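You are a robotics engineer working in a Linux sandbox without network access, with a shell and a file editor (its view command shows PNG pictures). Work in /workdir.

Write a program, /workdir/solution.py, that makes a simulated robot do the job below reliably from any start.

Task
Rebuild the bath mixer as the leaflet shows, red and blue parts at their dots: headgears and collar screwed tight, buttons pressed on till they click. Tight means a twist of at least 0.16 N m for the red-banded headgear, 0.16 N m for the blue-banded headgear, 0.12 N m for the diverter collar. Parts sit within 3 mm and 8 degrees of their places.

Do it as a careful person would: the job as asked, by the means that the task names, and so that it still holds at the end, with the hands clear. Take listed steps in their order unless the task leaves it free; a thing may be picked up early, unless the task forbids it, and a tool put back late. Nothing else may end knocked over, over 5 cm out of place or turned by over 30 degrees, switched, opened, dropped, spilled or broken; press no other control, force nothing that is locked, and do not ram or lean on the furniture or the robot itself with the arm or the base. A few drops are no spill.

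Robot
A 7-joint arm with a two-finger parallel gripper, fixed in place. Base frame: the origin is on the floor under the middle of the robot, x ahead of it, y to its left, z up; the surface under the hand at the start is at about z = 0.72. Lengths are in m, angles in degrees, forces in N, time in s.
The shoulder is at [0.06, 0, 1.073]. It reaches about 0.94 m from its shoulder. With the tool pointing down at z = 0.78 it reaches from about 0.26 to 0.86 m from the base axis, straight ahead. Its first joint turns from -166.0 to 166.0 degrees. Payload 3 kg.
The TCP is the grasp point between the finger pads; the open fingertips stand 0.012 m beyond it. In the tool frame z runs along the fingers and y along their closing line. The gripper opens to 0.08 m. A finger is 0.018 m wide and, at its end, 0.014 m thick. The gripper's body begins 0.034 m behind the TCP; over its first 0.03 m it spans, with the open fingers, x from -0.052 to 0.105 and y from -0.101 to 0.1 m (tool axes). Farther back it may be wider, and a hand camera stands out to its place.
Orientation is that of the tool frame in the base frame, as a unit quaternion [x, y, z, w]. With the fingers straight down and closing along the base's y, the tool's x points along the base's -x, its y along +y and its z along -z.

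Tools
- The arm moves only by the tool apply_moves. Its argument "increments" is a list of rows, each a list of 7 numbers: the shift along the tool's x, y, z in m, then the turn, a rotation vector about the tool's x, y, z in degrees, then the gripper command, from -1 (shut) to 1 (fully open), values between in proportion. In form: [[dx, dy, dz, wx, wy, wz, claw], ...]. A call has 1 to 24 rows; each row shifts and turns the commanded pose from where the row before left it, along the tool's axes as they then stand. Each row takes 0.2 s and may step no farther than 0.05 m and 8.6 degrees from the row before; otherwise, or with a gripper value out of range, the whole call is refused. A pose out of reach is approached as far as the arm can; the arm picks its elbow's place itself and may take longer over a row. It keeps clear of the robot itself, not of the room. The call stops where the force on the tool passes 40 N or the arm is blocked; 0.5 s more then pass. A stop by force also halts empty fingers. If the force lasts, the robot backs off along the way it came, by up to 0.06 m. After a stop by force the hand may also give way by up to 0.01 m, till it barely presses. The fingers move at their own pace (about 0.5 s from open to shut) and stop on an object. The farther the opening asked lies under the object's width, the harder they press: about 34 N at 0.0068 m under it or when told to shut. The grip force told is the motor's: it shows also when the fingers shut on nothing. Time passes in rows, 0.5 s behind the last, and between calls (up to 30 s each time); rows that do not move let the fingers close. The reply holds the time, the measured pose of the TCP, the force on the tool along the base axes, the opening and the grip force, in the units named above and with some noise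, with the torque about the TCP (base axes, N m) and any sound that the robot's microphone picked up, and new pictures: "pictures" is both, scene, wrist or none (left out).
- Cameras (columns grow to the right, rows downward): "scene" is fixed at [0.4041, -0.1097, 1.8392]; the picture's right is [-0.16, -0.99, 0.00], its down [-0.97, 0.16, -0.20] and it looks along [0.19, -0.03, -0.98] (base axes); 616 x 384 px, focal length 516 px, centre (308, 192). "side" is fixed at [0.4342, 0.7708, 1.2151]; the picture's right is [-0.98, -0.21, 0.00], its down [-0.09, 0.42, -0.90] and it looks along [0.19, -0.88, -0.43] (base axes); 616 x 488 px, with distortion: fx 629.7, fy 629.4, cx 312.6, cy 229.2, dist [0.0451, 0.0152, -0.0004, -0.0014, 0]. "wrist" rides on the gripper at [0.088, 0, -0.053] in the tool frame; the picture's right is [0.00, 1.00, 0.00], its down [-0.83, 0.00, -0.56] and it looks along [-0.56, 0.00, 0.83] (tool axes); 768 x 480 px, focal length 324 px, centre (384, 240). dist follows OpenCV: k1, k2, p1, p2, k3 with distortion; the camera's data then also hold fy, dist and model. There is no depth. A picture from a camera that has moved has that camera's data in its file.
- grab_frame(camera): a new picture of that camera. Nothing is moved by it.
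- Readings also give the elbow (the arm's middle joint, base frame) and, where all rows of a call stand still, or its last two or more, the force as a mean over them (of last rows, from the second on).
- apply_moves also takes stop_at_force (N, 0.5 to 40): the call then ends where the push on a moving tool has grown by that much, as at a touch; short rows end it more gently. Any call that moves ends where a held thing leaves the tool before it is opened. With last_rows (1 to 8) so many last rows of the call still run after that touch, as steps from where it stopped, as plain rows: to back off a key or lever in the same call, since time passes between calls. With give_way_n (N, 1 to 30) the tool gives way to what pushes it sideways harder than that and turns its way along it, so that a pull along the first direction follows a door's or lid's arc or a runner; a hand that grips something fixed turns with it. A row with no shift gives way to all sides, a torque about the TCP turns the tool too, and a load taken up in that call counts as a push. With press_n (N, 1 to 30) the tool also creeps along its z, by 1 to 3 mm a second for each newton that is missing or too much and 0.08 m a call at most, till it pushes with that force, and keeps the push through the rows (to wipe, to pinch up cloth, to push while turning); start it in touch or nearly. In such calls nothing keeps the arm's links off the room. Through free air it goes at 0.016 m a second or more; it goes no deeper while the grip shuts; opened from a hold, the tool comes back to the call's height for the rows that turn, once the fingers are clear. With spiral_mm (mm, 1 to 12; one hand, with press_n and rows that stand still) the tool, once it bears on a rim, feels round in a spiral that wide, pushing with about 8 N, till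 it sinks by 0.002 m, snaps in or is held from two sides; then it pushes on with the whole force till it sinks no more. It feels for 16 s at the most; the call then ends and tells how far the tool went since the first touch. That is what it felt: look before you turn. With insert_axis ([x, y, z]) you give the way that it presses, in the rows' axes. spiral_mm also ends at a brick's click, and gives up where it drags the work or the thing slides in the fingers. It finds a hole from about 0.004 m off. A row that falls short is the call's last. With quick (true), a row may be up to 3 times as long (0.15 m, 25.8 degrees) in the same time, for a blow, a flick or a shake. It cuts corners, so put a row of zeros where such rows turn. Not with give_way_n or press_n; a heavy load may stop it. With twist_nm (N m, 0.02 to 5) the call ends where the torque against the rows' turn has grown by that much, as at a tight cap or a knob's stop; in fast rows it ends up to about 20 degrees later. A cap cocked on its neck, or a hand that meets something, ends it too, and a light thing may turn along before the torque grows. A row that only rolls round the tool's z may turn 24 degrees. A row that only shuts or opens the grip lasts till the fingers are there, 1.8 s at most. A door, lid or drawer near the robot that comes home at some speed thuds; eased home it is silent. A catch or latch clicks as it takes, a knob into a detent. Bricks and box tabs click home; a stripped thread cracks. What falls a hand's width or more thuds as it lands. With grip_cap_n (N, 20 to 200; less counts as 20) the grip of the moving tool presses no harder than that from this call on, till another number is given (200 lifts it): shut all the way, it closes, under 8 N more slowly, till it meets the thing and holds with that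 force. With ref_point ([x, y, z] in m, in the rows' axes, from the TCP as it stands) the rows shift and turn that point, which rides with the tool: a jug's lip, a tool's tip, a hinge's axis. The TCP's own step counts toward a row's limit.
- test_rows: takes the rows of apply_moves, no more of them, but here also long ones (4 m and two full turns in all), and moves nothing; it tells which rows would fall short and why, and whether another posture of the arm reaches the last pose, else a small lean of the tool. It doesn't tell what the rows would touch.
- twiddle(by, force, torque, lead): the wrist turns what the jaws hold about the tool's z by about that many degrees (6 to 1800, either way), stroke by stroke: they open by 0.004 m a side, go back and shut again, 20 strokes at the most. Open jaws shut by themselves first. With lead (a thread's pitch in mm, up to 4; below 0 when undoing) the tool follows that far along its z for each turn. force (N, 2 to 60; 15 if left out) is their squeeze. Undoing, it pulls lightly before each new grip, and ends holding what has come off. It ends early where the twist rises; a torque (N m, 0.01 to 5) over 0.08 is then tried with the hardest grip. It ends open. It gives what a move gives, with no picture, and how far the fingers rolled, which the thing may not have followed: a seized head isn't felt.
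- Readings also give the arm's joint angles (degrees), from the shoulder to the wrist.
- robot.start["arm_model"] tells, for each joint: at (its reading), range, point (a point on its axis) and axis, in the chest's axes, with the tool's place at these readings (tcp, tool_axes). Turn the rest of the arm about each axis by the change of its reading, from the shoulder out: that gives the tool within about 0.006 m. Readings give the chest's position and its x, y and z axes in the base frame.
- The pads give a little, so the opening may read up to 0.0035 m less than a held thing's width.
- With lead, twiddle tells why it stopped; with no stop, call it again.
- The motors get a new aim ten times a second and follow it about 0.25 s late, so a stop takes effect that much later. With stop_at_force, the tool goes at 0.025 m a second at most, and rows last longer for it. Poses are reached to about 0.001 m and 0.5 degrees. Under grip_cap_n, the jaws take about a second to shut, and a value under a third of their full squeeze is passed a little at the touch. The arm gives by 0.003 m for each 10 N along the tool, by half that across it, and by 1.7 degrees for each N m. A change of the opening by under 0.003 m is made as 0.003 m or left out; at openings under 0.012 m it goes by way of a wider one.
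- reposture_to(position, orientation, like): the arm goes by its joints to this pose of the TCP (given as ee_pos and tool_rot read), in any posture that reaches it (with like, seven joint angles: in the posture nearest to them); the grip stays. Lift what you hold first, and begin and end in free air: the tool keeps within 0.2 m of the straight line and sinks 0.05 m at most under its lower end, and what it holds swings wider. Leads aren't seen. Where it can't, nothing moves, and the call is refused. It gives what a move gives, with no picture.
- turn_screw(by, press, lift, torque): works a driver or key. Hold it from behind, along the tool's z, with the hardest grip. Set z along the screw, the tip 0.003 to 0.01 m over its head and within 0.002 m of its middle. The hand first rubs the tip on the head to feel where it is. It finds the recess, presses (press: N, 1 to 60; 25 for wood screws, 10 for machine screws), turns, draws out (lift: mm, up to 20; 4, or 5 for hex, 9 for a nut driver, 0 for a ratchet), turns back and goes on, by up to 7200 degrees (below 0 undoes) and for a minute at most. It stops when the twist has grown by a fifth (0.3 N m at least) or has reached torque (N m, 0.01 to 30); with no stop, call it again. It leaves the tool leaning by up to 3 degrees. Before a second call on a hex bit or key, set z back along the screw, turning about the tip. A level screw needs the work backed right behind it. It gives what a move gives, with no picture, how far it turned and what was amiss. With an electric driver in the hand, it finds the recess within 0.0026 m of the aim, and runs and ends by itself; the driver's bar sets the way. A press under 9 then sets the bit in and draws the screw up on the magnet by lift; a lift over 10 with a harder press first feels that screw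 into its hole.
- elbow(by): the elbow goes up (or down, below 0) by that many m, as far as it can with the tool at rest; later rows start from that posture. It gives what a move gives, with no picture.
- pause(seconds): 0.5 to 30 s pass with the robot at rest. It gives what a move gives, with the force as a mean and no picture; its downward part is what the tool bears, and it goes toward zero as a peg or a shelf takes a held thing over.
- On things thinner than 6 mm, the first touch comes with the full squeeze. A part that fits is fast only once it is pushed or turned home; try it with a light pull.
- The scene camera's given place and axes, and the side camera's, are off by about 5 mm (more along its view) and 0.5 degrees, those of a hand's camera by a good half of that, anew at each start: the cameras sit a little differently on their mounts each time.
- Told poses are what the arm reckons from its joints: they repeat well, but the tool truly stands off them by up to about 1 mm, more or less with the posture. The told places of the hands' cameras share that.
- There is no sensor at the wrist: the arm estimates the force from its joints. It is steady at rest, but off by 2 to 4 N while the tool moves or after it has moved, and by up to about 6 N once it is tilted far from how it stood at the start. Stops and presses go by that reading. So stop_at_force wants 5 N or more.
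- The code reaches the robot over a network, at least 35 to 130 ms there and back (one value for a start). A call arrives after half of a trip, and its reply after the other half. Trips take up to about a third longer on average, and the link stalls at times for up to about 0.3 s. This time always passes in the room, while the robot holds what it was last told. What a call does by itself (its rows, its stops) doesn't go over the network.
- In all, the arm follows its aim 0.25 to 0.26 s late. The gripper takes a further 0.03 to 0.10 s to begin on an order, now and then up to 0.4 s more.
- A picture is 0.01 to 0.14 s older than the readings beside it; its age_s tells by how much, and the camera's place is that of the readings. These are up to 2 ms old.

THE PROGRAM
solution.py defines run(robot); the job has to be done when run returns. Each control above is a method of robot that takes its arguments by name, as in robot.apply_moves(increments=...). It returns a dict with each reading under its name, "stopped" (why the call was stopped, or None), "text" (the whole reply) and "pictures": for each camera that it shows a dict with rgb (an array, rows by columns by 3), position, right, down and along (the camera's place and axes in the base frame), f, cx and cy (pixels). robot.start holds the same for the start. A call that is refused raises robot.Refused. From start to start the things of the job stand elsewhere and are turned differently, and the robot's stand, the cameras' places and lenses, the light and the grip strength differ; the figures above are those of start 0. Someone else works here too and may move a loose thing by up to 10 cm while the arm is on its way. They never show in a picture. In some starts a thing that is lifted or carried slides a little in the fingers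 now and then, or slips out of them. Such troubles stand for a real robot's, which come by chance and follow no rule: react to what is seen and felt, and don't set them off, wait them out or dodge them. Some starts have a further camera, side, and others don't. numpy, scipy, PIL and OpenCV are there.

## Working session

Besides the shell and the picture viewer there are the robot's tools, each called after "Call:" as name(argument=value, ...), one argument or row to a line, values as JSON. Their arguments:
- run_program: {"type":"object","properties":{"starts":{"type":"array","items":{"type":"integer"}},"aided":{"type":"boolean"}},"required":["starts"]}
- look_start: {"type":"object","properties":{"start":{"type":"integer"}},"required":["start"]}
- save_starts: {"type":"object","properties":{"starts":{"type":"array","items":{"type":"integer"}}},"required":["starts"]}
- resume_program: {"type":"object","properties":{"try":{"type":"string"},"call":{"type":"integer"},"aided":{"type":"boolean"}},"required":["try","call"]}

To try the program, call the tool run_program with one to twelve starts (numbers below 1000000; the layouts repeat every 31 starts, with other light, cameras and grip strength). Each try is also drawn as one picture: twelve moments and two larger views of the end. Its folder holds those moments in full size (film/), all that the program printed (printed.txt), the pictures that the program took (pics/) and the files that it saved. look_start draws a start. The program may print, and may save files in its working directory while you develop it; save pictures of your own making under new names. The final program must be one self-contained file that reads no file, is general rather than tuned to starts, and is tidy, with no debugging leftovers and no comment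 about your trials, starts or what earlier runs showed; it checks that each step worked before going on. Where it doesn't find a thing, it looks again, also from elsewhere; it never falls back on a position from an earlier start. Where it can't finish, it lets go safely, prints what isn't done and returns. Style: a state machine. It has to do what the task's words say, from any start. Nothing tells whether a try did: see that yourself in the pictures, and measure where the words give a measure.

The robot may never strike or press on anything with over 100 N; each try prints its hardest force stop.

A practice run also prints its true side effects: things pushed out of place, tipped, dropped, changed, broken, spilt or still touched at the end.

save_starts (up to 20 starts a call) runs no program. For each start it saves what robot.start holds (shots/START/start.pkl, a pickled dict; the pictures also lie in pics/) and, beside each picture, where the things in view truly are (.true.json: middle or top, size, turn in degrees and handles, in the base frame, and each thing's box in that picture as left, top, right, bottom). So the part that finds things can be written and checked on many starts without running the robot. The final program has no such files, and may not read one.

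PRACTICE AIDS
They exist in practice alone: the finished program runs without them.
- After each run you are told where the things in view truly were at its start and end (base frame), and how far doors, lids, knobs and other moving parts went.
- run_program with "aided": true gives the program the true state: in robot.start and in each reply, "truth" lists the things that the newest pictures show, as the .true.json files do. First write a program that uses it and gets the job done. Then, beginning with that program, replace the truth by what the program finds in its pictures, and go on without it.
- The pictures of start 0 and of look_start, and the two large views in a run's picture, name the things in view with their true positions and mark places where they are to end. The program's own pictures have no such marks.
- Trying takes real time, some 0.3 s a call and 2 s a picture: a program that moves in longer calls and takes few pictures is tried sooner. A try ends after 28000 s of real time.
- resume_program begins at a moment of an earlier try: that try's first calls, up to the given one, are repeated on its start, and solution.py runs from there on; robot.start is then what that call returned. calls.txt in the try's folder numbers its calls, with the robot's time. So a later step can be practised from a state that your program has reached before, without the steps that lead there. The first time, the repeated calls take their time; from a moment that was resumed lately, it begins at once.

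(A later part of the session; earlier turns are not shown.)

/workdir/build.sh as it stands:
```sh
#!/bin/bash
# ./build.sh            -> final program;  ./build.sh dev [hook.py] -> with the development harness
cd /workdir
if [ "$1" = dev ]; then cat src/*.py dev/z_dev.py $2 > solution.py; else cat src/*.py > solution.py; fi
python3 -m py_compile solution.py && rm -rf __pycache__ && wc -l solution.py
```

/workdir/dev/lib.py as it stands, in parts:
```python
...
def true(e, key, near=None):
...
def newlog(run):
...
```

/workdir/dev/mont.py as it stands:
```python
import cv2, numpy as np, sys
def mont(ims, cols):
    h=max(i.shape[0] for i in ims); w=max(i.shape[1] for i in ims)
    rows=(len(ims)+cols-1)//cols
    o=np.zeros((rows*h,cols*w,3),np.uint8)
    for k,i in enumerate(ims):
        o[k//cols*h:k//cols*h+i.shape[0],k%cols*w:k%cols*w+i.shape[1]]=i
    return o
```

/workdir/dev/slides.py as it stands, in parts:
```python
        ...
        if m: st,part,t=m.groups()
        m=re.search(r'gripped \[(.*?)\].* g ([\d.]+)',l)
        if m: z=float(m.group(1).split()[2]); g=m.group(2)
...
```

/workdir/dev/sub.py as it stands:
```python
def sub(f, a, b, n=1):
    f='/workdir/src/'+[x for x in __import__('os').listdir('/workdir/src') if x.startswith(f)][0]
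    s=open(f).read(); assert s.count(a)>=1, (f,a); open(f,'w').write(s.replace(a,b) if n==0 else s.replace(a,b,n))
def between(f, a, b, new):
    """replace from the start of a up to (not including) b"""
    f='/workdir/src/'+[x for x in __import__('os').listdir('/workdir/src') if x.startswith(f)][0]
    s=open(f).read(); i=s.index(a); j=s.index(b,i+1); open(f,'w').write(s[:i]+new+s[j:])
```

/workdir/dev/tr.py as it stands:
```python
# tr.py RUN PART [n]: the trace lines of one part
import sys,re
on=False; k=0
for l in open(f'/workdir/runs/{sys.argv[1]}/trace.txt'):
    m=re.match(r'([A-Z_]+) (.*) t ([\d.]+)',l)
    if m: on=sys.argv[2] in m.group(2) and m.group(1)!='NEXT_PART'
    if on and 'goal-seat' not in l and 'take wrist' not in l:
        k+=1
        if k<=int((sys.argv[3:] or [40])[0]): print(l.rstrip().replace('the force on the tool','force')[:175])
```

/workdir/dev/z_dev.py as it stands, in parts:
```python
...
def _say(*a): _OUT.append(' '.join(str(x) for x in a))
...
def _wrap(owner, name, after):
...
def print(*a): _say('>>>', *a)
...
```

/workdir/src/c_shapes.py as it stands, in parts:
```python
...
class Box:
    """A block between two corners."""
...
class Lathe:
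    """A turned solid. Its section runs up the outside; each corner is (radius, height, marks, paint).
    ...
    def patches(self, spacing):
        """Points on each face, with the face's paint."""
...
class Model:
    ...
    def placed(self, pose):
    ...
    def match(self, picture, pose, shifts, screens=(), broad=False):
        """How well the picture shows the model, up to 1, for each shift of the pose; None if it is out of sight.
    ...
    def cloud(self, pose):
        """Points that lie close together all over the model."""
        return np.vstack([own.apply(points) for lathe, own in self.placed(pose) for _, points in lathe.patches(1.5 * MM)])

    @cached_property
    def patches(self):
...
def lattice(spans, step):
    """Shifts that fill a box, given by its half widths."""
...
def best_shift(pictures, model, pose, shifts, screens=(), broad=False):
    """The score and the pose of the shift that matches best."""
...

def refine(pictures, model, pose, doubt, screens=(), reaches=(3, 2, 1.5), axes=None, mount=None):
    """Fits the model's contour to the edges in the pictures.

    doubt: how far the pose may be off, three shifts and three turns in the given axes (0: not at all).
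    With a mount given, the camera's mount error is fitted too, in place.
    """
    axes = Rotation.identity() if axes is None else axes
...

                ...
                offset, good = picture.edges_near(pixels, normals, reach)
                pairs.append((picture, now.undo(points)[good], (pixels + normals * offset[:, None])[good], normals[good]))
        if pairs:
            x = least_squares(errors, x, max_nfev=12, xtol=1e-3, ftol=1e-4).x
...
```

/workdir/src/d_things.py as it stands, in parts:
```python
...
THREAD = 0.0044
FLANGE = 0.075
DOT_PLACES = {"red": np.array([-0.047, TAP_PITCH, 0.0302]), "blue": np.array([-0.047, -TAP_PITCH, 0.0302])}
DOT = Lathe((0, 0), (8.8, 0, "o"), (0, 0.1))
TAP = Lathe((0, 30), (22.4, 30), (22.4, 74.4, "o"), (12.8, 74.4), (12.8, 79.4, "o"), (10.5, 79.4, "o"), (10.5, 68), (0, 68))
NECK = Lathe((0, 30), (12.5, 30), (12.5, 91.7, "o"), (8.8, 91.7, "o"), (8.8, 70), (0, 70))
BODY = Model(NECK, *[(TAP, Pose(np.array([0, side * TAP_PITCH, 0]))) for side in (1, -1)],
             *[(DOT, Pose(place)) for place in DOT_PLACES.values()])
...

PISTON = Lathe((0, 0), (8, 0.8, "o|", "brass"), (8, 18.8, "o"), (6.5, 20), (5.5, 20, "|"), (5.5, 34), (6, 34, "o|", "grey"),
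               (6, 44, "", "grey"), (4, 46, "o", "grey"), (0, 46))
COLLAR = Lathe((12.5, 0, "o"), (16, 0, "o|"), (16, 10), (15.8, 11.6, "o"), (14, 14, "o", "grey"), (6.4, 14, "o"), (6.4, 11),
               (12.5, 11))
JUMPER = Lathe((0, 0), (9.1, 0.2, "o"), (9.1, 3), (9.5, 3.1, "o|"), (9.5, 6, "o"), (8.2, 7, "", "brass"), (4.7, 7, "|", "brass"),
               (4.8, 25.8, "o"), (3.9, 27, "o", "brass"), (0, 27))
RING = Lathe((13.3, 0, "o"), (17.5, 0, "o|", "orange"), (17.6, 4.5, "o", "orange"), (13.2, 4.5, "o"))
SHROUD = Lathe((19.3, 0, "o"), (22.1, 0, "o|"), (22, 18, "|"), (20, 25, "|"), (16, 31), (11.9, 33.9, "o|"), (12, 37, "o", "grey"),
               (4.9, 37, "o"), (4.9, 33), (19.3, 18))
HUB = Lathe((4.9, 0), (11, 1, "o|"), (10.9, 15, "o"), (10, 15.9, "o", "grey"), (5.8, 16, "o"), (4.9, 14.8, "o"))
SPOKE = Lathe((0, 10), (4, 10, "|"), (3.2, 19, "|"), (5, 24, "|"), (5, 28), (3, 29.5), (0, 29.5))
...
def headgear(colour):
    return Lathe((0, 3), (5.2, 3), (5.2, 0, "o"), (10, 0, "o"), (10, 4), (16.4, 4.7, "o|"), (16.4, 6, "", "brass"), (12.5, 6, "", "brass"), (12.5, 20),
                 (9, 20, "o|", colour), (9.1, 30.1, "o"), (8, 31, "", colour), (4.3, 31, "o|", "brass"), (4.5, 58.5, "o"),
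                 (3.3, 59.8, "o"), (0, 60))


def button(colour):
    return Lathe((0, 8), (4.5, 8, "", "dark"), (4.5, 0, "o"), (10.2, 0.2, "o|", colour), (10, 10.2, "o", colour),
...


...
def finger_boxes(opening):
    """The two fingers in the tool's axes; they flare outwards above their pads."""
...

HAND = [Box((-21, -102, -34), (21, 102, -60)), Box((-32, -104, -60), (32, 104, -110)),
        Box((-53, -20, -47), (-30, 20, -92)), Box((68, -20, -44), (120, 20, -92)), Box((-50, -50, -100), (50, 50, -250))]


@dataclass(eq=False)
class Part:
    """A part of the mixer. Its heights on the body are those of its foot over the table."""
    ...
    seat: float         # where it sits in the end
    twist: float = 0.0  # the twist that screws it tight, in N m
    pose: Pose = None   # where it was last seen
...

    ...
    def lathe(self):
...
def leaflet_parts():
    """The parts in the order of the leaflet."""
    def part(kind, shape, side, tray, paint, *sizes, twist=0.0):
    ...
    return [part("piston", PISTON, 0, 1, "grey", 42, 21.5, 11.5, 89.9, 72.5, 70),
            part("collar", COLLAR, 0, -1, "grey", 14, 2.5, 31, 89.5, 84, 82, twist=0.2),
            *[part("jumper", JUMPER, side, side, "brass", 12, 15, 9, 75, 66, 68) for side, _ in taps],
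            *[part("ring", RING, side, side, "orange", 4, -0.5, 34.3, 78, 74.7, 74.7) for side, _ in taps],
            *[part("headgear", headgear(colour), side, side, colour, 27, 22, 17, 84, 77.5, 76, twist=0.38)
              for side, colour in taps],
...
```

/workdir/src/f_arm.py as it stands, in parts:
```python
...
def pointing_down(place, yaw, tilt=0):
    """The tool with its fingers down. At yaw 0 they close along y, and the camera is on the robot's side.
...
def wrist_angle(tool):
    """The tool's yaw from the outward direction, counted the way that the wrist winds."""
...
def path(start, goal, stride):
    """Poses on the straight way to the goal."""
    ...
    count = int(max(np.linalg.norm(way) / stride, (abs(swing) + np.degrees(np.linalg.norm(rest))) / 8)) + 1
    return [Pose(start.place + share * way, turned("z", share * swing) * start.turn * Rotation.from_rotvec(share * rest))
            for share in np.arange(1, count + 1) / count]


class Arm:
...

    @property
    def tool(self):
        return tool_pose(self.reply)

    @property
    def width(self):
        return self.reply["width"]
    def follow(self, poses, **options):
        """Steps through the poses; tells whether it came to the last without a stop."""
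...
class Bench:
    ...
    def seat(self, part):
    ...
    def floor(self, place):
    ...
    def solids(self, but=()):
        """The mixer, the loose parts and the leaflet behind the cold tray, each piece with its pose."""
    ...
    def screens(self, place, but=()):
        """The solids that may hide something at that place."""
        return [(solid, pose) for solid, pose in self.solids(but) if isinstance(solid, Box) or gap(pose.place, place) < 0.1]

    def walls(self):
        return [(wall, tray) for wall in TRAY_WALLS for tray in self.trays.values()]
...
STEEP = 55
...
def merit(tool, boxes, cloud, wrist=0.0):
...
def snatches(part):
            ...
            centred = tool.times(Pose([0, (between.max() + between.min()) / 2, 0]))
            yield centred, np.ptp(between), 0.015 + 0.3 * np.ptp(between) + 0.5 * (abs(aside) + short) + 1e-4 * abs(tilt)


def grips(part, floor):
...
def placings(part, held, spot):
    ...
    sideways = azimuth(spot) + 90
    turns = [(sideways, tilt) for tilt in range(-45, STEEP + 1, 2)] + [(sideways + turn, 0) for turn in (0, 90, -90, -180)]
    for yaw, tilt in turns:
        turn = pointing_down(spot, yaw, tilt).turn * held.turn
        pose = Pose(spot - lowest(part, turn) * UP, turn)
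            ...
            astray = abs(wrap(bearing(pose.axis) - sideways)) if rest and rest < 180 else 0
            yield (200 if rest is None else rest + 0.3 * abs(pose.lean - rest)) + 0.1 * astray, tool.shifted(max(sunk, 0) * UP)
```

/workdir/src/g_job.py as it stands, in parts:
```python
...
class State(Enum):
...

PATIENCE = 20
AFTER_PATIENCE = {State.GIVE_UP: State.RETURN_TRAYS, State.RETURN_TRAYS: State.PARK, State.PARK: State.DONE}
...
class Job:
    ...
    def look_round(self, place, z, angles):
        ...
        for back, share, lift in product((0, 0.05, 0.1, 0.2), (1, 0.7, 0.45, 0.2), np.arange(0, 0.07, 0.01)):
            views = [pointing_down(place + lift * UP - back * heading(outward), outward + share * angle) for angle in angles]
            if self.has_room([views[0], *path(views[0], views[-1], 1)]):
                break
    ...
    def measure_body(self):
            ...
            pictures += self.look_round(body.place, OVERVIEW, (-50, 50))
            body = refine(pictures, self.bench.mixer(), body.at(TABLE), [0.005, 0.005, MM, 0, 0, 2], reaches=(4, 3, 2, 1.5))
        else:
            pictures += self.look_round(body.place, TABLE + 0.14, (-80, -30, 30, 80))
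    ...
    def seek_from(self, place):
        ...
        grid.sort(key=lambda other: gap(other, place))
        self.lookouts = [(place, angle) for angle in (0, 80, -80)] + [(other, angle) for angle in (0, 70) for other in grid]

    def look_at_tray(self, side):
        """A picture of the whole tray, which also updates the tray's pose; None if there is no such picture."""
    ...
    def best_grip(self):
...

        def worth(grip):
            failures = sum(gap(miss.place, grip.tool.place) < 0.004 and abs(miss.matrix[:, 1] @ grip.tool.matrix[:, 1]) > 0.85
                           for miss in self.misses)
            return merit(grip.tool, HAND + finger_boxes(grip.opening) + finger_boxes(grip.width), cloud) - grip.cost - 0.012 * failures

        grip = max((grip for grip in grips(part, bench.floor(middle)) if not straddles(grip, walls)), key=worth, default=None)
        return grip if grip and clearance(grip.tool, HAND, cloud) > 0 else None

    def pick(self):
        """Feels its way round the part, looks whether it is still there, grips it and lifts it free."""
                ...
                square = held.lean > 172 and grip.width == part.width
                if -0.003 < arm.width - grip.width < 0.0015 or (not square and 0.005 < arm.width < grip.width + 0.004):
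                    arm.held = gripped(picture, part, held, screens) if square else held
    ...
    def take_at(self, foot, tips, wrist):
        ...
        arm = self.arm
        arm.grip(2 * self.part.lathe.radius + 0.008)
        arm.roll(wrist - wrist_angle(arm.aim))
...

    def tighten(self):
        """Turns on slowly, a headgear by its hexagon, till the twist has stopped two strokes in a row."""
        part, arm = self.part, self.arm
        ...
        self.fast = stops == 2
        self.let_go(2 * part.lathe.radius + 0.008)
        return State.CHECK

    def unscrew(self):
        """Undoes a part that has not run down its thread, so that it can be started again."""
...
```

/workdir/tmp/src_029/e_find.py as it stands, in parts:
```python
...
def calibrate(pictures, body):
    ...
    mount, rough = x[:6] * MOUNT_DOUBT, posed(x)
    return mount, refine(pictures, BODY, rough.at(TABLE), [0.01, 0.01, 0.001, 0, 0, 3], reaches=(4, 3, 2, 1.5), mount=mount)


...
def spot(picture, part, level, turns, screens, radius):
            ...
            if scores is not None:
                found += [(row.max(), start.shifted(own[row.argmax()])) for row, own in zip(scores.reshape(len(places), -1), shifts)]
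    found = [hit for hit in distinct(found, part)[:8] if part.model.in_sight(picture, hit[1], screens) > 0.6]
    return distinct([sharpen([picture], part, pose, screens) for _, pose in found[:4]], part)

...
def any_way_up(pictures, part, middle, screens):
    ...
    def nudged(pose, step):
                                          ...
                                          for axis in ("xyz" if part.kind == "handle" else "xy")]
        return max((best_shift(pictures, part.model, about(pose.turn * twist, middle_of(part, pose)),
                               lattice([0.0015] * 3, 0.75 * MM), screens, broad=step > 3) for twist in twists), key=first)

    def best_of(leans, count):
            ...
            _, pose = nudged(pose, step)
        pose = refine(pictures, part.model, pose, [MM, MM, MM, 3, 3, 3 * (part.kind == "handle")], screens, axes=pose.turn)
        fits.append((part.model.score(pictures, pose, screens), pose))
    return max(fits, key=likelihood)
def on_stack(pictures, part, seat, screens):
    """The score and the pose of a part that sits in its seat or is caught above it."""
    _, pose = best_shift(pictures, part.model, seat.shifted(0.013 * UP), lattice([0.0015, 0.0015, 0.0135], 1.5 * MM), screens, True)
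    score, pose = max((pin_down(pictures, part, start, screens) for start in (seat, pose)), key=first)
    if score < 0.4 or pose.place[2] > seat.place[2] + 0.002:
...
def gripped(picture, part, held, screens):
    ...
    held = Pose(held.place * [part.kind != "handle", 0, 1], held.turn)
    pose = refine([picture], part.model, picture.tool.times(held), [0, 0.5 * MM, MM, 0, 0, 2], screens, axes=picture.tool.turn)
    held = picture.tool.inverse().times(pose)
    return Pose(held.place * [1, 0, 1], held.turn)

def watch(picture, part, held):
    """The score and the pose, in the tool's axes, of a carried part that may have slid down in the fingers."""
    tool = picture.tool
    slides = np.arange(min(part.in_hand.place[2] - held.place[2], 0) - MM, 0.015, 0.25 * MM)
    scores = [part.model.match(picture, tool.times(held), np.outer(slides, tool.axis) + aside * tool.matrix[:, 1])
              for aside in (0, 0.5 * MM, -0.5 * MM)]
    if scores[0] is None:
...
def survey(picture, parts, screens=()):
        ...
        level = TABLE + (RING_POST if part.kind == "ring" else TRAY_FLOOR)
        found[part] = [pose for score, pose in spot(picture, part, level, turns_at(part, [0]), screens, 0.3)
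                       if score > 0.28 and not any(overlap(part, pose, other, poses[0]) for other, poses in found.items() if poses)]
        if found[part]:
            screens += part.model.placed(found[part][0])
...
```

```bash
cd /workdir && ./py - <<'EOF'
from sub import *
between('g','    def tighten(self):','    def unscrew(self):','''    def twist_borne(self):
        """Turns on a little, holds still and lets go. The twist that the part bore is the drop in the torque."""
        arm = self.arm
        arm.follow([arm.aim.spun(angle) for angle in (1, 2, 3, 4, 4, 4, 4)])
        loaded = arm.reply["torque"][2]
        arm.grip(self.part.girth + 0.008)
        arm.follow([arm.aim] * 3)
        return loaded - arm.reply["torque"][2]

    def tighten(self):
        """Turns on slowly, a headgear by its hexagon, till the part has borne more than its twist three times."""
        part, arm = self.part, self.arm
        twist, proofs = part.twist + 0.08, 0
        for _ in range(24):
            wrist = wrist_angle(arm.aim)
            self.take_at(part.seat, HEXAGON if part.kind == "headgear" else part.tips, wrist + 120 * (wrist < -30))
            arm.follow([arm.aim.spun(angle) for angle in np.linspace(0, 20 if proofs else 60, 25)[1:]], twist_nm=twist)
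            proofs += self.twist_borne() > twist
            if proofs == 3:
                break
        self.fast = proofs == 3
        self.let_go(part.girth + 0.008)
        return State.CHECK

''')
sub('g','arm.grip(2 * self.part.lathe.radius + 0.008)','arm.grip(self.part.girth + 0.008)')
sub('g','self.let_go(2 * part.lathe.radius + 0.008)','self.let_go(part.girth + 0.008)')
sub('d','''    @property
    def leans(self):''','''    @property
    def girth(self):
        return 2 * self.lathe.radius

    @property
    def leans(self):''')
sub('d','FLANGE = 0.075\n','FLANGE = 0.075\nHEXAGON = 0.016\n')
sub('d','twist=0.2)','twist=0.12)'); sub('d','twist=0.38)','twist=0.16)')
sub('d','# the twist that screws it tight, in N m','# the twist that counts as tight, in N m')

# ---- long lines
sub('c','''        return np.vstack([own.apply(points) for lathe, own in self.placed(pose) for _, points in lathe.patches(1.5 * MM)])
''','''        return np.vstack([own.apply(points) for lathe, own in self.placed(pose)
                          for _, points in lathe.patches(1.5 * MM)])
''')
sub('c','''                pairs.append((picture, now.undo(points)[good], (pixels + normals * offset[:, None])[good], normals[good]))
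''','''                edges = pixels + normals * offset[:, None]
                pairs.append((picture, now.undo(points)[good], edges[good], normals[good]))
''')
between('d','TAP = Lathe','NECK = ','''TAP = Lathe((0, 30), (22.4, 30), (22.4, 74.4, "o"), (12.8, 74.4), (12.8, 79.4, "o"), (10.5, 79.4, "o"), (10.5, 68),
            (0, 68))
''')
between('d','PISTON = Lathe','RING = Lathe','''PISTON = Lathe((0, 0), (8, 0.8, "o|", "brass"), (8, 18.8, "o"), (6.5, 20), (5.5, 20, "|"), (5.5, 34),
               (6, 34, "o|", "grey"), (6, 44, "", "grey"), (4, 46, "o", "grey"), (0, 46))
COLLAR = Lathe((12.5, 0, "o"), (16, 0, "o|"), (16, 10), (15.8, 11.6, "o"), (14, 14, "o", "grey"), (6.4, 14, "o"),
               (6.4, 11), (12.5, 11))
JUMPER = Lathe((0, 0), (9.1, 0.2, "o"), (9.1, 3), (9.5, 3.1, "o|"), (9.5, 6, "o"), (8.2, 7, "", "brass"),
               (4.7, 7, "|", "brass"), (4.8, 25.8, "o"), (3.9, 27, "o", "brass"), (0, 27))
''')
between('d','SHROUD = Lathe','HUB = ','''SHROUD = Lathe((19.3, 0, "o"), (22.1, 0, "o|"), (22, 18, "|"), (20, 25, "|"), (16, 31), (11.9, 33.9, "o|"),
               (12, 37, "o", "grey"), (4.9, 37, "o"), (4.9, 33), (19.3, 18))
''')
between('d','    return Lathe((0, 3), (5.2, 3)','def button','''    return Lathe((0, 3), (5.2, 3), (5.2, 0, "o"), (10, 0, "o"), (10, 4), (16.4, 4.7, "o|"), (16.4, 6, "", "brass"),
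                 (12.5, 6, "", "brass"), (12.5, 20), (9, 20, "o|", colour), (9.1, 30.1, "o"), (8, 31, "", colour),
                 (4.3, 31, "o|", "brass"), (4.5, 58.5, "o"), (3.3, 59.8, "o"), (0, 60))


''')
between('d','HAND = [','@dataclass','''HAND = [Box((-21, -102, -34), (21, 102, -60)), Box((-32, -104, -60), (32, 104, -110)),
        Box((-53, -20, -47), (-30, 20, -92)), Box((68, -20, -44), (120, 20, -92)),
        Box((-50, -50, -100), (50, 50, -250))]


''')
sub('d','"""The parts in the order of the leaflet."""','"""The parts in the order of the leaflet. Their sizes, in millimetres, run from paint_at to seat as in Part."""')
sub('e','''    return mount, refine(pictures, BODY, rough.at(TABLE), [0.01, 0.01, 0.001, 0, 0, 3], reaches=(4, 3, 2, 1.5), mount=mount)
''','''    body = refine(pictures, BODY, rough.at(TABLE), [0.01, 0.01, MM, 0, 0, 3], reaches=FAR_REACHES, mount=mount)
    return mount, body
''')
sub('c','def refine(pictures','FAR_REACHES = (4, 3, 2, 1.5)\n\n\ndef refine(pictures')
sub('c','''    doubt: how far the pose may be off, three shifts and three turns in the given axes (0: not at all).
''','''    doubt: how far the pose may be off, three shifts and three turns in the given axes (0: not at all).
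    reaches: how many pixels to each side an edge is sought, round by round.
''')
sub('g','[0.005, 0.005, MM, 0, 0, 2], reaches=(4, 3, 2, 1.5))','[0.005, 0.005, MM, 0, 0, 2],\n                          reaches=FAR_REACHES)')
sub('e','''                found += [(row.max(), start.shifted(own[row.argmax()])) for row, own in zip(scores.reshape(len(places), -1), shifts)]
''','''                found += [(row.max(), start.shifted(own[row.argmax()]))
                          for row, own in zip(scores.reshape(len(places), -1), shifts)]
''')
sub('e','''        return max((best_shift(pictures, part.model, about(pose.turn * twist, middle_of(part, pose)),
                               lattice([0.0015] * 3, 0.75 * MM), screens, broad=step > 3) for twist in twists), key=first)
''','''        starts = [about(pose.turn * twist, middle_of(part, pose)) for twist in twists]
        shifts = lattice([0.0015] * 3, 0.75 * MM)
        return max((best_shift(pictures, part.model, start, shifts, screens, step > 3) for start in starts), key=first)
''')
sub('e','''        pose = refine(pictures, part.model, pose, [MM, MM, MM, 3, 3, 3 * (part.kind == "handle")], screens, axes=pose.turn)
''','''        doubt = [MM, MM, MM, 3, 3, 3 * (part.kind == "handle")]
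        pose = refine(pictures, part.model, pose, doubt, screens, axes=pose.turn)
''')
sub('e','''    _, pose = best_shift(pictures, part.model, seat.shifted(0.013 * UP), lattice([0.0015, 0.0015, 0.0135], 1.5 * MM), screens, True)
''','''    shifts = lattice([0.0015, 0.0015, 0.0135], 1.5 * MM)
    _, pose = best_shift(pictures, part.model, seat.shifted(0.013 * UP), shifts, screens, broad=True)
''')
sub('e','''    pose = refine([picture], part.model, picture.tool.times(held), [0, 0.5 * MM, MM, 0, 0, 2], screens, axes=picture.tool.turn)
    held = picture.tool.inverse().times(pose)
''','''    tool = picture.tool
    pose = refine([picture], part.model, tool.times(held), [0, 0.5 * MM, MM, 0, 0, 2], screens, axes=tool.turn)
    held = tool.inverse().times(pose)
''')
sub('e','''        found[part] = [pose for score, pose in spot(picture, part, level, turns_at(part, [0]), screens, 0.3)
                       if score > 0.28 and not any(overlap(part, pose, other, poses[0]) for other, poses in found.items() if poses)]
''','''        placed = [(other, poses[0]) for other, poses in found.items() if poses]
        found[part] = [pose for score, pose in spot(picture, part, level, turns_at(part, [0]), screens, 0.3)
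                       if score > 0.28 and not any(overlap(part, pose, *other) for other in placed)]
''')
sub('f','''    return [Pose(start.place + share * way, turned("z", share * swing) * start.turn * Rotation.from_rotvec(share * rest))
''','''    return [Pose(start.place + share * way,
                 turned("z", share * swing) * start.turn * Rotation.from_rotvec(share * rest))
''')
sub('f','''        return [(solid, pose) for solid, pose in self.solids(but) if isinstance(solid, Box) or gap(pose.place, place) < 0.1]
''','''        return [(solid, pose) for solid, pose in self.solids(but)
                if isinstance(solid, Box) or gap(pose.place, place) < 0.1]
''')
sub('f','''            yield centred, np.ptp(between), 0.015 + 0.3 * np.ptp(between) + 0.5 * (abs(aside) + short) + 1e-4 * abs(tilt)
''','''            width = np.ptp(between)
            yield centred, width, 0.015 + 0.3 * width + 0.5 * (abs(aside) + short) + 1e-4 * abs(tilt)
''')
sub('f','''    turns = [(sideways, tilt) for tilt in range(-45, STEEP + 1, 2)] + [(sideways + turn, 0) for turn in (0, 90, -90, -180)]
''','''    turns = [(sideways, tilt) for tilt in range(-45, STEEP + 1, 2)]
    turns += [(sideways + turn, 0) for turn in (0, 90, -90, -180)]
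''')
sub('f','''            yield (200 if rest is None else rest + 0.3 * abs(pose.lean - rest)) + 0.1 * astray, tool.shifted(max(sunk, 0) * UP)
''','''            cost = 200 if rest is None else rest + 0.3 * abs(pose.lean - rest) + 0.1 * astray
            yield cost, tool.shifted(max(sunk, 0) * UP)
''')
sub('g','''            views = [pointing_down(place + lift * UP - back * heading(outward), outward + share * angle) for angle in angles]
''','''            lookout = place + lift * UP - back * heading(outward)
            views = [pointing_down(lookout, outward + share * angle) for angle in angles]
''')
sub('g','''        self.lookouts = [(place, angle) for angle in (0, 80, -80)] + [(other, angle) for angle in (0, 70) for other in grid]
''','''        self.lookouts = [(place, angle) for angle in (0, 80, -80)]
        self.lookouts += [(other, angle) for angle in (0, 70) for other in grid]
''')
between('g','        def worth(grip):','        return grip if grip and','''        def worth(grip):
            tool, boxes = grip.tool, HAND + finger_boxes(grip.opening) + finger_boxes(grip.width)
            failures = sum(gap(miss.place, tool.place) < 0.004 and abs(miss.matrix[:, 1] @ tool.matrix[:, 1]) > 0.85
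                           for miss in self.misses)
            return merit(tool, boxes, cloud) - grip.cost - 0.012 * failures

        choices = [grip for grip in grips(part, bench.floor(middle)) if not straddles(grip, walls)]
        grip = max(choices, key=worth, default=None)
''')
sub('g','''                if -0.003 < arm.width - grip.width < 0.0015 or (not square and 0.005 < arm.width < grip.width + 0.004):''','''                least, most = (grip.width - 0.003, grip.width + 0.0015) if square else (0.005, grip.width + 0.004)
                if least < arm.width < most:''')
sub('g','PATIENCE = 20','PATIENCE = 24')
EOF
cat >> dev/z_dev.py <<'EOF'
_wrap(Job, 'twist_borne', lambda r, j: _say('    borne %.2f' % r))
EOF
cat > dev/turns.py <<'EOF'
# turns.py PATTERN: true turn of each screwed part and the twists measured
from lib import *
import re
for run in sorted(glob.glob('runs/' + sys.argv[1])):
    run=os.path.basename(run); L=newlog(run); s=run; T=open(f'runs/{run}/trace.txt').read()
    s+=' g'+re.search(r' g ([\d.]+)',T)[1]
    for name,key in (('diverter collar','collar'),('hot headgear','headgear'),('cold headgear','headgear')):
        a=[e for e in L if e['tag'].endswith('INSERT_'+name)]; c=[e for e in L if e['tag'].endswith('CHECK_'+name)]
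        if not a or not c: continue
        ta=true(a[-1],key); tc=true(c[-1],key)
        if ta is None or tc is None: continue
        blocks=re.findall(r'TIGHTEN '+name+r'.*\n((?:    .*\n)*)',T)
        s+=' | %.0f '%(1080+wrap(ta['yaw']-tc['yaw']))+'/'.join(' '.join(x.replace('0.','.') for x in re.findall(r'borne (\S+)',b)) for b in blocks)
    print(s)
EOF
cat > dev/h_paths.py <<'EOF'
def _HOOK(j):
    screw, carry, seen = j.screw, j.carry, set()
    def odd_screw():
        part = j.part
        if part in seen or part.name == 'cold headgear': return screw()
        seen.add(part)
        if part.kind == 'collar':
            j.let_go(part.girth + 0.008); _say('INJECT not screwed'); return State.CHECK
        screw(); j.let_go(part.girth + 0.008); _say('INJECT half screwed'); j.check()
        return State.UNSCREW
    def odd_carry():
        state = carry()
        if j.part.name == 'cold shroud': _say('INJECT give up'); return State.GIVE_UP
        return state
    j.screw, j.carry = odd_screw, odd_carry
EOF
awk 'length>120 {print FILENAME":"FNR": "$0}' src/*.py; ./build.sh dev dev/h_paths.py
```

```text
1765 solution.py
```

Call:
run_program(
  starts=[29,5,15,12],
  aided=true,
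)

```text
start 29: the program ran to its end; ended at 1277 s after 794 calls; force stops 0; side effects: none; picture: runs/033_start29/film.png
truly, at the start (base frame, m): bath mixer body middle [0.67, -0.031, 0.766], turned -88.0 degrees; tap jumper middle [0.598, 0.332, 0.737], turned -95.0 degrees; fibre sealing ring middle [0.587, 0.212, 0.734], turned -95.0 degrees; bell shroud middle [0.657, 0.206, 0.742], turned -95.0 degrees; crosshead handle middle [0.725, 0.318, 0.732], turned -50.0 degrees; tap jumper middle [0.58, -0.26, 0.737], turned -90.0 degrees; fibre sealing ring middle [0.58, -0.38, 0.734], turned -90.0 degrees; bell shroud middle [0.65, -0.38, 0.742], turned -90.0 degrees; crosshead handle middle [0.708, -0.262, 0.732], turned -45.0 degrees; diverter piston middle [0.721, 0.188, 0.747], turned -95.0 degrees; red-banded headgear middle [0.657, 0.326, 0.754], turned -95.0 degrees; red tap button middle [0.725, 0.248, 0.73], turned -95.0 degrees; blue-banded headgear middle [0.64, -0.26, 0.754], turned -90.0 degrees; blue tap button middle [0.714, -0.332, 0.73], turned -90.0 degrees; diverter collar middle [0.716, -0.392, 0.731], turned -90.0 degrees; cold tap tray middle [0.648, -0.32, 0.728], turned -90.0 degrees
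truly, at the end (base frame, m): bath mixer body middle [0.671, -0.03, 0.766], turned -88.0 degrees; tap jumper middle [0.699, 0.061, 0.802], turned -120.0 degrees; fibre sealing ring middle [0.699, 0.061, 0.797], turned -113.0 degrees; bell shroud middle [0.698, 0.062, 0.813], turned -113.0 degrees; crosshead handle middle [0.725, 0.318, 0.732], turned -50.0 degrees; tap jumper middle [0.706, -0.119, 0.802], turned -66.0 degrees; fibre sealing ring middle [0.707, -0.119, 0.797], turned -57.0 degrees; bell shroud middle [0.471, 0.011, 0.738], turned 122.0 degrees; crosshead handle middle [0.708, -0.262, 0.732], turned -45.0 degrees; diverter piston middle [0.702, -0.029, 0.813], turned -123.0 degrees; red-banded headgear middle [0.698, 0.061, 0.826], turned 135.0 degrees; red tap button middle [0.725, 0.248, 0.73], turned -95.0 degrees; blue-banded headgear middle [0.706, -0.119, 0.826], turned -46.0 degrees; blue tap button middle [0.714, -0.332, 0.73], turned -90.0 degrees; diverter collar middle [0.702, -0.029, 0.809], turned 22.0 degrees; cold tap tray middle [0.648, -0.32, 0.728], turned -90.0 degrees
settle rms [0.3 0.3 0.3] | >>> Not done: cold shroud, hot handle, cold handle, hot button, cold button. t=1276.5 real=1462 cpu=96 MEASURE_BODY:1 SURVEY:10 MEASURE:12 PICK:12 CARRY:12 INSERT:11 PRESS:1 CHECK:10 SCREW:5 UNSCREW:2 TIGHTEN:3 GIVE_UP:1 RETURN_TRAYS:1

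start 5: the program ran to its end; ended at 1244 s after 785 calls; force stops 0; side effects: none; picture: runs/033_start5/film.png
truly, at the start (base frame, m): bath mixer body middle [0.489, 0.5, 0.766], turned -43.0 degrees; tap jumper middle [0.182, 0.713, 0.737], turned -48.0 degrees; fibre sealing ring middle [0.263, 0.624, 0.734], turned -48.0 degrees; bell shroud middle [0.315, 0.671, 0.742], turned -48.0 degrees; crosshead handle middle [0.278, 0.798, 0.732], turned -3.0 degrees; tap jumper middle [0.594, 0.297, 0.737], turned -45.0 degrees; fibre sealing ring middle [0.679, 0.212, 0.734], turned -45.0 degrees; bell shroud middle [0.728, 0.261, 0.742], turned -45.0 degrees; crosshead handle middle [0.686, 0.386, 0.732], turned 0.0 degrees; diverter piston middle [0.372, 0.707, 0.747], turned -48.0 degrees; red-banded headgear middle [0.227, 0.753, 0.754], turned -48.0 degrees; red tap button middle [0.33, 0.75, 0.73], turned -48.0 degrees; blue-banded headgear middle [0.636, 0.339, 0.754], turned -45.0 degrees; blue tap button middle [0.74, 0.341, 0.73], turned -45.0 degrees; diverter collar middle [0.784, 0.3, 0.731], turned -45.0 degrees; hot tap tray middle [0.273, 0.714, 0.728], turned -48.0 degrees
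truly, at the end (base frame, m): bath mixer body middle [0.49, 0.498, 0.766], turned -42.0 degrees; tap jumper middle [0.444, 0.581, 0.802], turned -69.0 degrees; fibre sealing ring middle [0.444, 0.582, 0.797], turned -60.0 degrees; bell shroud middle [0.444, 0.581, 0.813], turned -59.0 degrees; crosshead handle middle [0.278, 0.798, 0.732], turned -3.0 degrees; tap jumper middle [0.578, 0.461, 0.802], turned -38.0 degrees; fibre sealing ring middle [0.578, 0.461, 0.797], turned -47.0 degrees; bell shroud middle [0.346, 0.334, 0.738], turned -106.0 degrees; crosshead handle middle [0.686, 0.386, 0.732], turned 0.0 degrees; diverter piston middle [0.511, 0.521, 0.813], turned -72.0 degrees; red-banded headgear middle [0.444, 0.581, 0.826], turned -158.0 degrees; red tap button middle [0.33, 0.75, 0.73], turned -48.0 degrees; blue-banded headgear middle [0.578, 0.461, 0.826], turned -6.0 degrees; blue tap button middle [0.74, 0.341, 0.73], turned -45.0 degrees; diverter collar middle [0.511, 0.521, 0.809], turned 54.0 degrees; cold tap tray middle [0.685, 0.303, 0.728], turned -45.0 degrees
settle rms [0.3 0.3 0.3] | >>> Not done: cold shroud, hot handle, cold handle, hot button, cold button. t=1244.1 real=1421 cpu=107 MEASURE_BODY:1 SURVEY:10 MEASURE:12 PICK:12 CARRY:12 INSERT:11 PRESS:1 CHECK:10 SCREW:5 UNSCREW:2 TIGHTEN:3 GIVE_UP:1 RETURN_TRAYS:1

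start 15: the program ran to its end; ended at 1288 s after 811 calls; force stops 0; side effects: none; picture: runs/033_start15/film.png
truly, at the start (base frame, m): bath mixer body middle [0.684, 0.008, 0.766], turned -96.0 degrees; tap jumper middle [0.592, 0.395, 0.737], turned -99.0 degrees; fibre sealing ring middle [0.572, 0.276, 0.734], turned -99.0 degrees; bell shroud middle [0.641, 0.265, 0.742], turned -99.0 degrees; crosshead handle middle [0.735, 0.371, 0.732], turned 102.0 degrees; tap jumper middle [0.58, -0.21, 0.737], turned -90.0 degrees; fibre sealing ring middle [0.58, -0.33, 0.734], turned -90.0 degrees; bell shroud middle [0.65, -0.33, 0.742], turned -90.0 degrees; crosshead handle middle [0.708, -0.212, 0.732], turned -45.0 degrees; diverter piston middle [0.705, 0.243, 0.747], turned -99.0 degrees; red-banded headgear middle [0.651, 0.385, 0.754], turned -99.0 degrees; red tap button middle [0.711, 0.281, 0.73], turned -13.0 degrees; blue-banded headgear middle [0.64, -0.21, 0.754], turned -90.0 degrees; blue tap button middle [0.72, -0.291, 0.73], turned -36.0 degrees; diverter collar middle [0.716, -0.342, 0.731], turned -90.0 degrees; hot tap tray middle [0.649, 0.325, 0.728], turned -99.0 degrees
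truly, at the end (base frame, m): bath mixer body middle [0.682, 0.008, 0.766], turned -92.0 degrees; tap jumper middle [0.715, 0.097, 0.802], turned -127.0 degrees; fibre sealing ring middle [0.716, 0.097, 0.797], turned -123.0 degrees; bell shroud middle [0.716, 0.097, 0.813], turned -111.0 degrees; crosshead handle middle [0.735, 0.371, 0.732], turned 102.0 degrees; tap jumper middle [0.71, -0.082, 0.802], turned -73.0 degrees; fibre sealing ring middle [0.71, -0.083, 0.797], turned -72.0 degrees; bell shroud middle [0.463, 0.015, 0.738], turned -148.0 degrees; crosshead handle middle [0.708, -0.212, 0.732], turned -45.0 degrees; diverter piston middle [0.713, 0.007, 0.813], turned -114.0 degrees; red-banded headgear middle [0.716, 0.097, 0.826], turned 139.0 degrees; red tap button middle [0.711, 0.281, 0.73], turned -13.0 degrees; blue-banded headgear middle [0.71, -0.083, 0.826], turned -57.0 degrees; blue tap button middle [0.72, -0.291, 0.73], turned -36.0 degrees; diverter collar middle [0.713, 0.007, 0.809], turned 72.0 degrees; cold tap tray middle [0.648, -0.27, 0.728], turned -90.0 degrees
settle rms [0.3 0.3 0.3] | >>> Not done: cold shroud, hot handle, cold handle, hot button, cold button. t=1288.0 real=1509 cpu=114 MEASURE_BODY:1 SURVEY:10 MEASURE:12 PICK:12 CARRY:12 INSERT:11 PRESS:1 CHECK:10 SCREW:5 UNSCREW:2 TIGHTEN:3 GIVE_UP:1 RETURN_TRAYS:1

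start 12: the program ran to its end; ended at 1353 s after 853 calls; force stops 0; side effects: none; picture: runs/033_start12/film.png
truly, at the start (base frame, m): bath mixer body middle [0.517, 0.491, 0.766], turned -49.0 degrees; tap jumper middle [0.219, 0.672, 0.737], turned -45.0 degrees; fibre sealing ring middle [0.304, 0.587, 0.734], turned -45.0 degrees; bell shroud middle [0.325, 0.649, 0.742], turned -38.0 degrees; crosshead handle middle [0.311, 0.761, 0.732], turned 0.0 degrees; tap jumper middle [0.632, 0.277, 0.737], turned -49.0 degrees; fibre sealing ring middle [0.71, 0.186, 0.734], turned -49.0 degrees; bell shroud middle [0.763, 0.232, 0.742], turned -49.0 degrees; crosshead handle middle [0.731, 0.359, 0.732], turned -4.0 degrees; diverter piston middle [0.409, 0.674, 0.747], turned -45.0 degrees; red-banded headgear middle [0.262, 0.714, 0.754], turned -45.0 degrees; red tap button middle [0.365, 0.716, 0.73], turned -45.0 degrees; blue-banded headgear middle [0.678, 0.316, 0.754], turned -49.0 degrees; blue tap button middle [0.781, 0.31, 0.73], turned -49.0 degrees; diverter collar middle [0.821, 0.265, 0.731], turned -49.0 degrees
truly, at the end (base frame, m): bath mixer body middle [0.517, 0.489, 0.766], turned -48.0 degrees; tap jumper middle [0.479, 0.576, 0.802], turned -77.0 degrees; fibre sealing ring middle [0.48, 0.576, 0.797], turned -63.0 degrees; bell shroud middle [0.48, 0.576, 0.813], turned -55.0 degrees; crosshead handle middle [0.311, 0.761, 0.732], turned 0.0 degrees; tap jumper middle [0.601, 0.443, 0.802], turned -29.0 degrees; fibre sealing ring middle [0.601, 0.443, 0.797], turned -18.0 degrees; bell shroud middle [0.404, 0.317, 0.738], turned 63.0 degrees; crosshead handle middle [0.73, 0.356, 0.732], turned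 -5.0 degrees; diverter piston middle [0.54, 0.509, 0.813], turned -63.0 degrees; red-banded headgear middle [0.479, 0.576, 0.826], turned -148.0 degrees; red tap button middle [0.365, 0.716, 0.73], turned -45.0 degrees; blue-banded headgear middle [0.6, 0.443, 0.826], turned -7.0 degrees; blue tap button middle [0.779, 0.306, 0.73], turned -51.0 degrees; diverter collar middle [0.54, 0.51, 0.809], turned 65.0 degrees; cold tap tray middle [0.721, 0.273, 0.728], turned -50.0 degrees
settle rms [0.4 0.3 0.3] | >>> Not done: cold shroud, hot handle, cold handle, hot button, cold button. t=1353.2 real=1571 cpu=91 MEASURE_BODY:1 SURVEY:11 MEASURE:13 PICK:12 CARRY:12 INSERT:11 PRESS:1 CHECK:10 PULL_TRAY:1 SCREW:5 UNSCREW:2 TIGHTEN:3 GIVE_UP:1 RETURN_TRAYS:2
```

```bash
cd /workdir && ./py dev/turns.py '033_*'; python3 dev/tr.py 033_start15 "diverter collar" 120 | cut -c1-130 | tail -62; ./py - <<'EOF'
from lib import *
for run in ('033_start15','033_start5'):
    last=None
    for e in newlog(run):
        t=true(e,'body')
        if t:
            s=(round(t['yaw']),*np.round(np.array(t['centre'][:2])*1000))
            if s!=last: print(run,e['tag'],s,'model yaw %.1f'%(e['body'][1]-90 if e['body'] else 0)); last=s
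EOF
```

```text
033_start12 g26.7 | 1083 .14 .33 .23 .20 .13 .37 | 1091 -.03 .16 .15 .15 .30 .27 .19 .31 | 1090 .00 .23 .28 .31 .53
033_start15 g44.1 | 1082 .18 .47 .63 .62 | 1095 .00 .17 .26 .36 .53 | 1095 .00 .50 .10 .29 .80
033_start29 g27.0 | 1083 .05 .17 .19 .31 .27 .29 | 1091 -.01 .47 .25 .30 | 1089 .00 .26 .28 .30
033_start5 g20.9 | 1080 .13 .07 .18 .34 .31 .22 | 1089 .04 .30 .34 .28 | 1089 -.01 .37 .39 .27
SURVEY diverter collar t 98.5
    leads #22 ['err [-1.   0.5  0. ] tilt 0 yaw -90.0 lean 0', 'err [-62.5   5.    0. ] tilt 0 yaw -90.0 lean 0']
MEASURE diverter collar t 103.5
    pin #25 0.61 z 3.5 lean 0.0 yaw 5.6 err [-0.8  0.  -0.5] tilt 0 yaw -90.0
PICK diverter collar t 114.9
    grip wrist -2 tilt 0 open 47 cost 0.0 room 4.9
    gripped [-0.3 -0.  14.3] w 31.0 g 44.5
CARRY diverter collar t 135.7
    held #28 0.62 [-0.3  0.1 13.6] lean 0.5 w 31.0 err [-1.2 -0.3 -0. ] tilt 1 yaw -16.0
INSERT diverter collar t 140.7
    held #29 0.64 [-0.3  0.1 13.6] lean 0.5 w 31.0 err [-0.9 -0.3 -0. ] tilt 1 yaw -16.0
    stop in row 20: force c  F [-0.8, -2.0, -0.3] T -0.01 wrist 44 w 31.0 z 0.8208 foot 87.2
SCREW diverter collar t 150.4
INJECT not screwed
CHECK diverter collar t 153.3
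    on_ #32 0.56 z 86.3 lean 0.3 yaw 6.3 err [-0.7  0.2 -0.7] tilt 0 yaw -16.0
UNSCREW diverter collar t 162.6
MEASURE diverter collar t 240.0
    pin #35 0.57 z 86.4 lean 0.3 yaw 6.3 err [-0.7  0.2 -0.6] tilt 0 yaw -9.0
    any #35 0.56 z 86.3 lean 0.0 yaw 5.6 err [-0.7  0.2 -0.7] tilt 0 yaw -9.0
PICK diverter collar t 247.0
    grip wrist -41 tilt 0 open 47 cost 0.0 room 11.3
    gripped [ 0.2 -0.  15.2] w 31.0 g 44.4
CARRY diverter collar t 273.1
    held #38 0.65 [ 0.2 -0.  15.2] lean 0.4 w 31.0 err [-0.9 -0.  -0.7] tilt 0 yaw 74.0
INSERT diverter collar t 277.6
    held #39 0.62 [ 0.2 -0.  15.2] lean 0.4 w 31.0 err [-1.1 -0.6 -0.3] tilt 0 yaw 74.0
SCREW diverter collar t 288.9
TIGHTEN diverter collar t 335.2
    borne 0.18
    stop in row 8: the torque grew by the a  F [-2.2, 0.5, -0.2] T -0.14 wrist 60 w 30.4 z 0.8163
    borne 0.47
    stop in row 3: the torque grew by the a  F [-0.8, -0.8, -0.5] T -0.08 wrist 55 w 30.4 z 0.8168
    borne 0.63
    stop in row 2: the torque grew by the a  F [-0.9, 1.1, -1.2] T 0.03 wrist 51 w 30.7 z 0.8164
    borne 0.62
CHECK diverter collar t 385.5
    on_ #42 0.41 z 81.8 lean 0.0 yaw 0.0 err [-0.8  0.6 -0.2] tilt 0 yaw 72.0
    on_ #45 0.38 z 81.4 lean 0.0 yaw 3.9 err [-0.7  0.9 -0.6] tilt 0 yaw 72.0
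>>> The diverter collar is fitted.
033_start15 0_FIND_BODY_ (-96, np.float64(684.0), np.float64(8.0)) model yaw 0.0
033_start15 30_CHECK_diverter collar (-95, np.float64(684.0), np.float64(8.0)) model yaw -95.6
033_start15 33_MEASURE_diverter collar (-92, np.float64(683.0), np.float64(7.0)) model yaw -95.6
033_start15 101_MEASURE_hot headgear (-92, np.float64(683.0), np.float64(8.0)) model yaw -91.9
033_start15 108_CHECK_hot headgear (-91, np.float64(683.0), np.float64(8.0)) model yaw -91.9
033_start15 119_CHECK_cold headgear (-92, np.float64(682.0), np.float64(8.0)) model yaw -91.6
033_start5 0_FIND_BODY_ (-43, np.float64(489.0), np.float64(500.0)) model yaw 0.0
033_start5 34_MEASURE_diverter collar (-42, np.float64(489.0), np.float64(499.0)) model yaw -43.1
033_start5 41_CHECK_diverter collar (-42, np.float64(490.0), np.float64(499.0)) model yaw -43.1
033_start5 99_MEASURE_hot headgear (-42, np.float64(489.0), np.float64(499.0)) model yaw -42.0
033_start5 106_CHECK_hot headgear (-42, np.float64(490.0), np.float64(499.0)) model yaw -42.0
033_start5 117_CHECK_cold headgear (-42, np.float64(490.0), np.float64(498.0)) model yaw -42.0
```

```bash
cd /workdir; rm -rf tmp/src_033; cp -r src tmp/src_033; python3 - <<'EOF'
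import glob,re,collections,numpy as np
S=collections.defaultdict(list)
for f in glob.glob('/workdir/runs/029_*/trace.txt')+glob.glob('/workdir/runs/033_*/trace.txt'):
    st=None; best=None
    for l in open(f):
        m=re.match(r'([A-Z_]+) (\w+) (\w+) t',l)
        if m and m[1]!='INJECT':
            if best is not None: S[st].append(best)
            st=(m[1],m[3]); best=None
        m=re.match(r'    (on_|pin|any|held) #\d+ (-?[\d.]+).*err \[ *(\S+) +(\S+) +(\S+) *\]',l)
        if m and max(abs(float(x)) for x in m.groups()[2:])<3: best=max(float(m[2]),best or -9)
for k in sorted(S):
    v=np.sort(S[k]); print(k,len(v),v[:4],'med %.2f'%np.median(v))
EOF
./py dev/v.py 033_start15 40 41 42 43 44 45 30 31
```

```text
('CARRY', 'button') 14 [0.39 0.44 0.44 0.47] med 0.51
('CARRY', 'collar') 19 [0.16 0.2  0.39 0.56] med 0.61
('CARRY', 'handle') 16 [0.41 0.42 0.45 0.46] med 0.49
('CARRY', 'headgear') 28 [0.38 0.51 0.52 0.53] med 0.59
('CARRY', 'jumper') 24 [0.42 0.49 0.55 0.55] med 0.58
('CARRY', 'piston') 12 [0.42 0.44 0.46 0.46] med 0.49
('CARRY', 'ring') 24 [0.5  0.56 0.58 0.59] med 0.60
('CARRY', 'shroud') 24 [0.41 0.53 0.54 0.55] med 0.58
('CHECK', 'button') 14 [0.66 0.68 0.69 0.69] med 0.70
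('CHECK', 'collar') 16 [0.41 0.42 0.46 0.48] med 0.51
('CHECK', 'handle') 16 [0.43 0.45 0.46 0.47] med 0.49
('CHECK', 'headgear') 24 [0.73 0.73 0.73 0.74] med 0.76
('CHECK', 'jumper') 24 [0.47 0.51 0.51 0.52] med 0.56
('CHECK', 'piston') 12 [0.47 0.52 0.52 0.54] med 0.59
('CHECK', 'ring') 24 [0.72 0.74 0.75 0.76] med 0.78
('CHECK', 'shroud') 20 [0.56 0.57 0.59 0.59] med 0.68
('INSERT', 'button') 14 [0.43 0.46 0.47 0.47] med 0.52
('INSERT', 'collar') 18 [0.27 0.39 0.56 0.57] med 0.62
('INSERT', 'handle') 16 [0.4  0.44 0.45 0.45] med 0.51
('INSERT', 'headgear') 28 [0.44 0.46 0.47 0.5 ] med 0.59
('INSERT', 'jumper') 24 [0.41 0.41 0.42 0.46] med 0.50
('INSERT', 'piston') 12 [0.26 0.39 0.47 0.5 ] med 0.52
('INSERT', 'ring') 24 [0.5  0.5  0.53 0.58] med 0.60
('INSERT', 'shroud') 20 [0.48 0.54 0.56 0.57] med 0.58
('MEASURE', 'button') 39 [0.58 0.58 0.6  0.63] med 0.83
('MEASURE', 'collar') 23 [0.49 0.51 0.54 0.57] med 0.62
('MEASURE', 'handle') 21 [0.5  0.5  0.5  0.51] med 0.55
('MEASURE', 'headgear') 41 [0.52 0.54 0.55 0.6 ] med 0.80
('MEASURE', 'jumper') 32 [0.49 0.58 0.63 0.67] med 0.72
('MEASURE', 'piston') 18 [0.48 0.5  0.59 0.59] med 0.73
('MEASURE', 'ring') 28 [0.84 0.9  0.92 0.93] med 0.94
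('MEASURE', 'shroud') 31 [0.51 0.51 0.53 0.54] med 0.64
('SCREW', 'headgear') 4 [0.75 0.75 0.76 0.78] med 0.76
```

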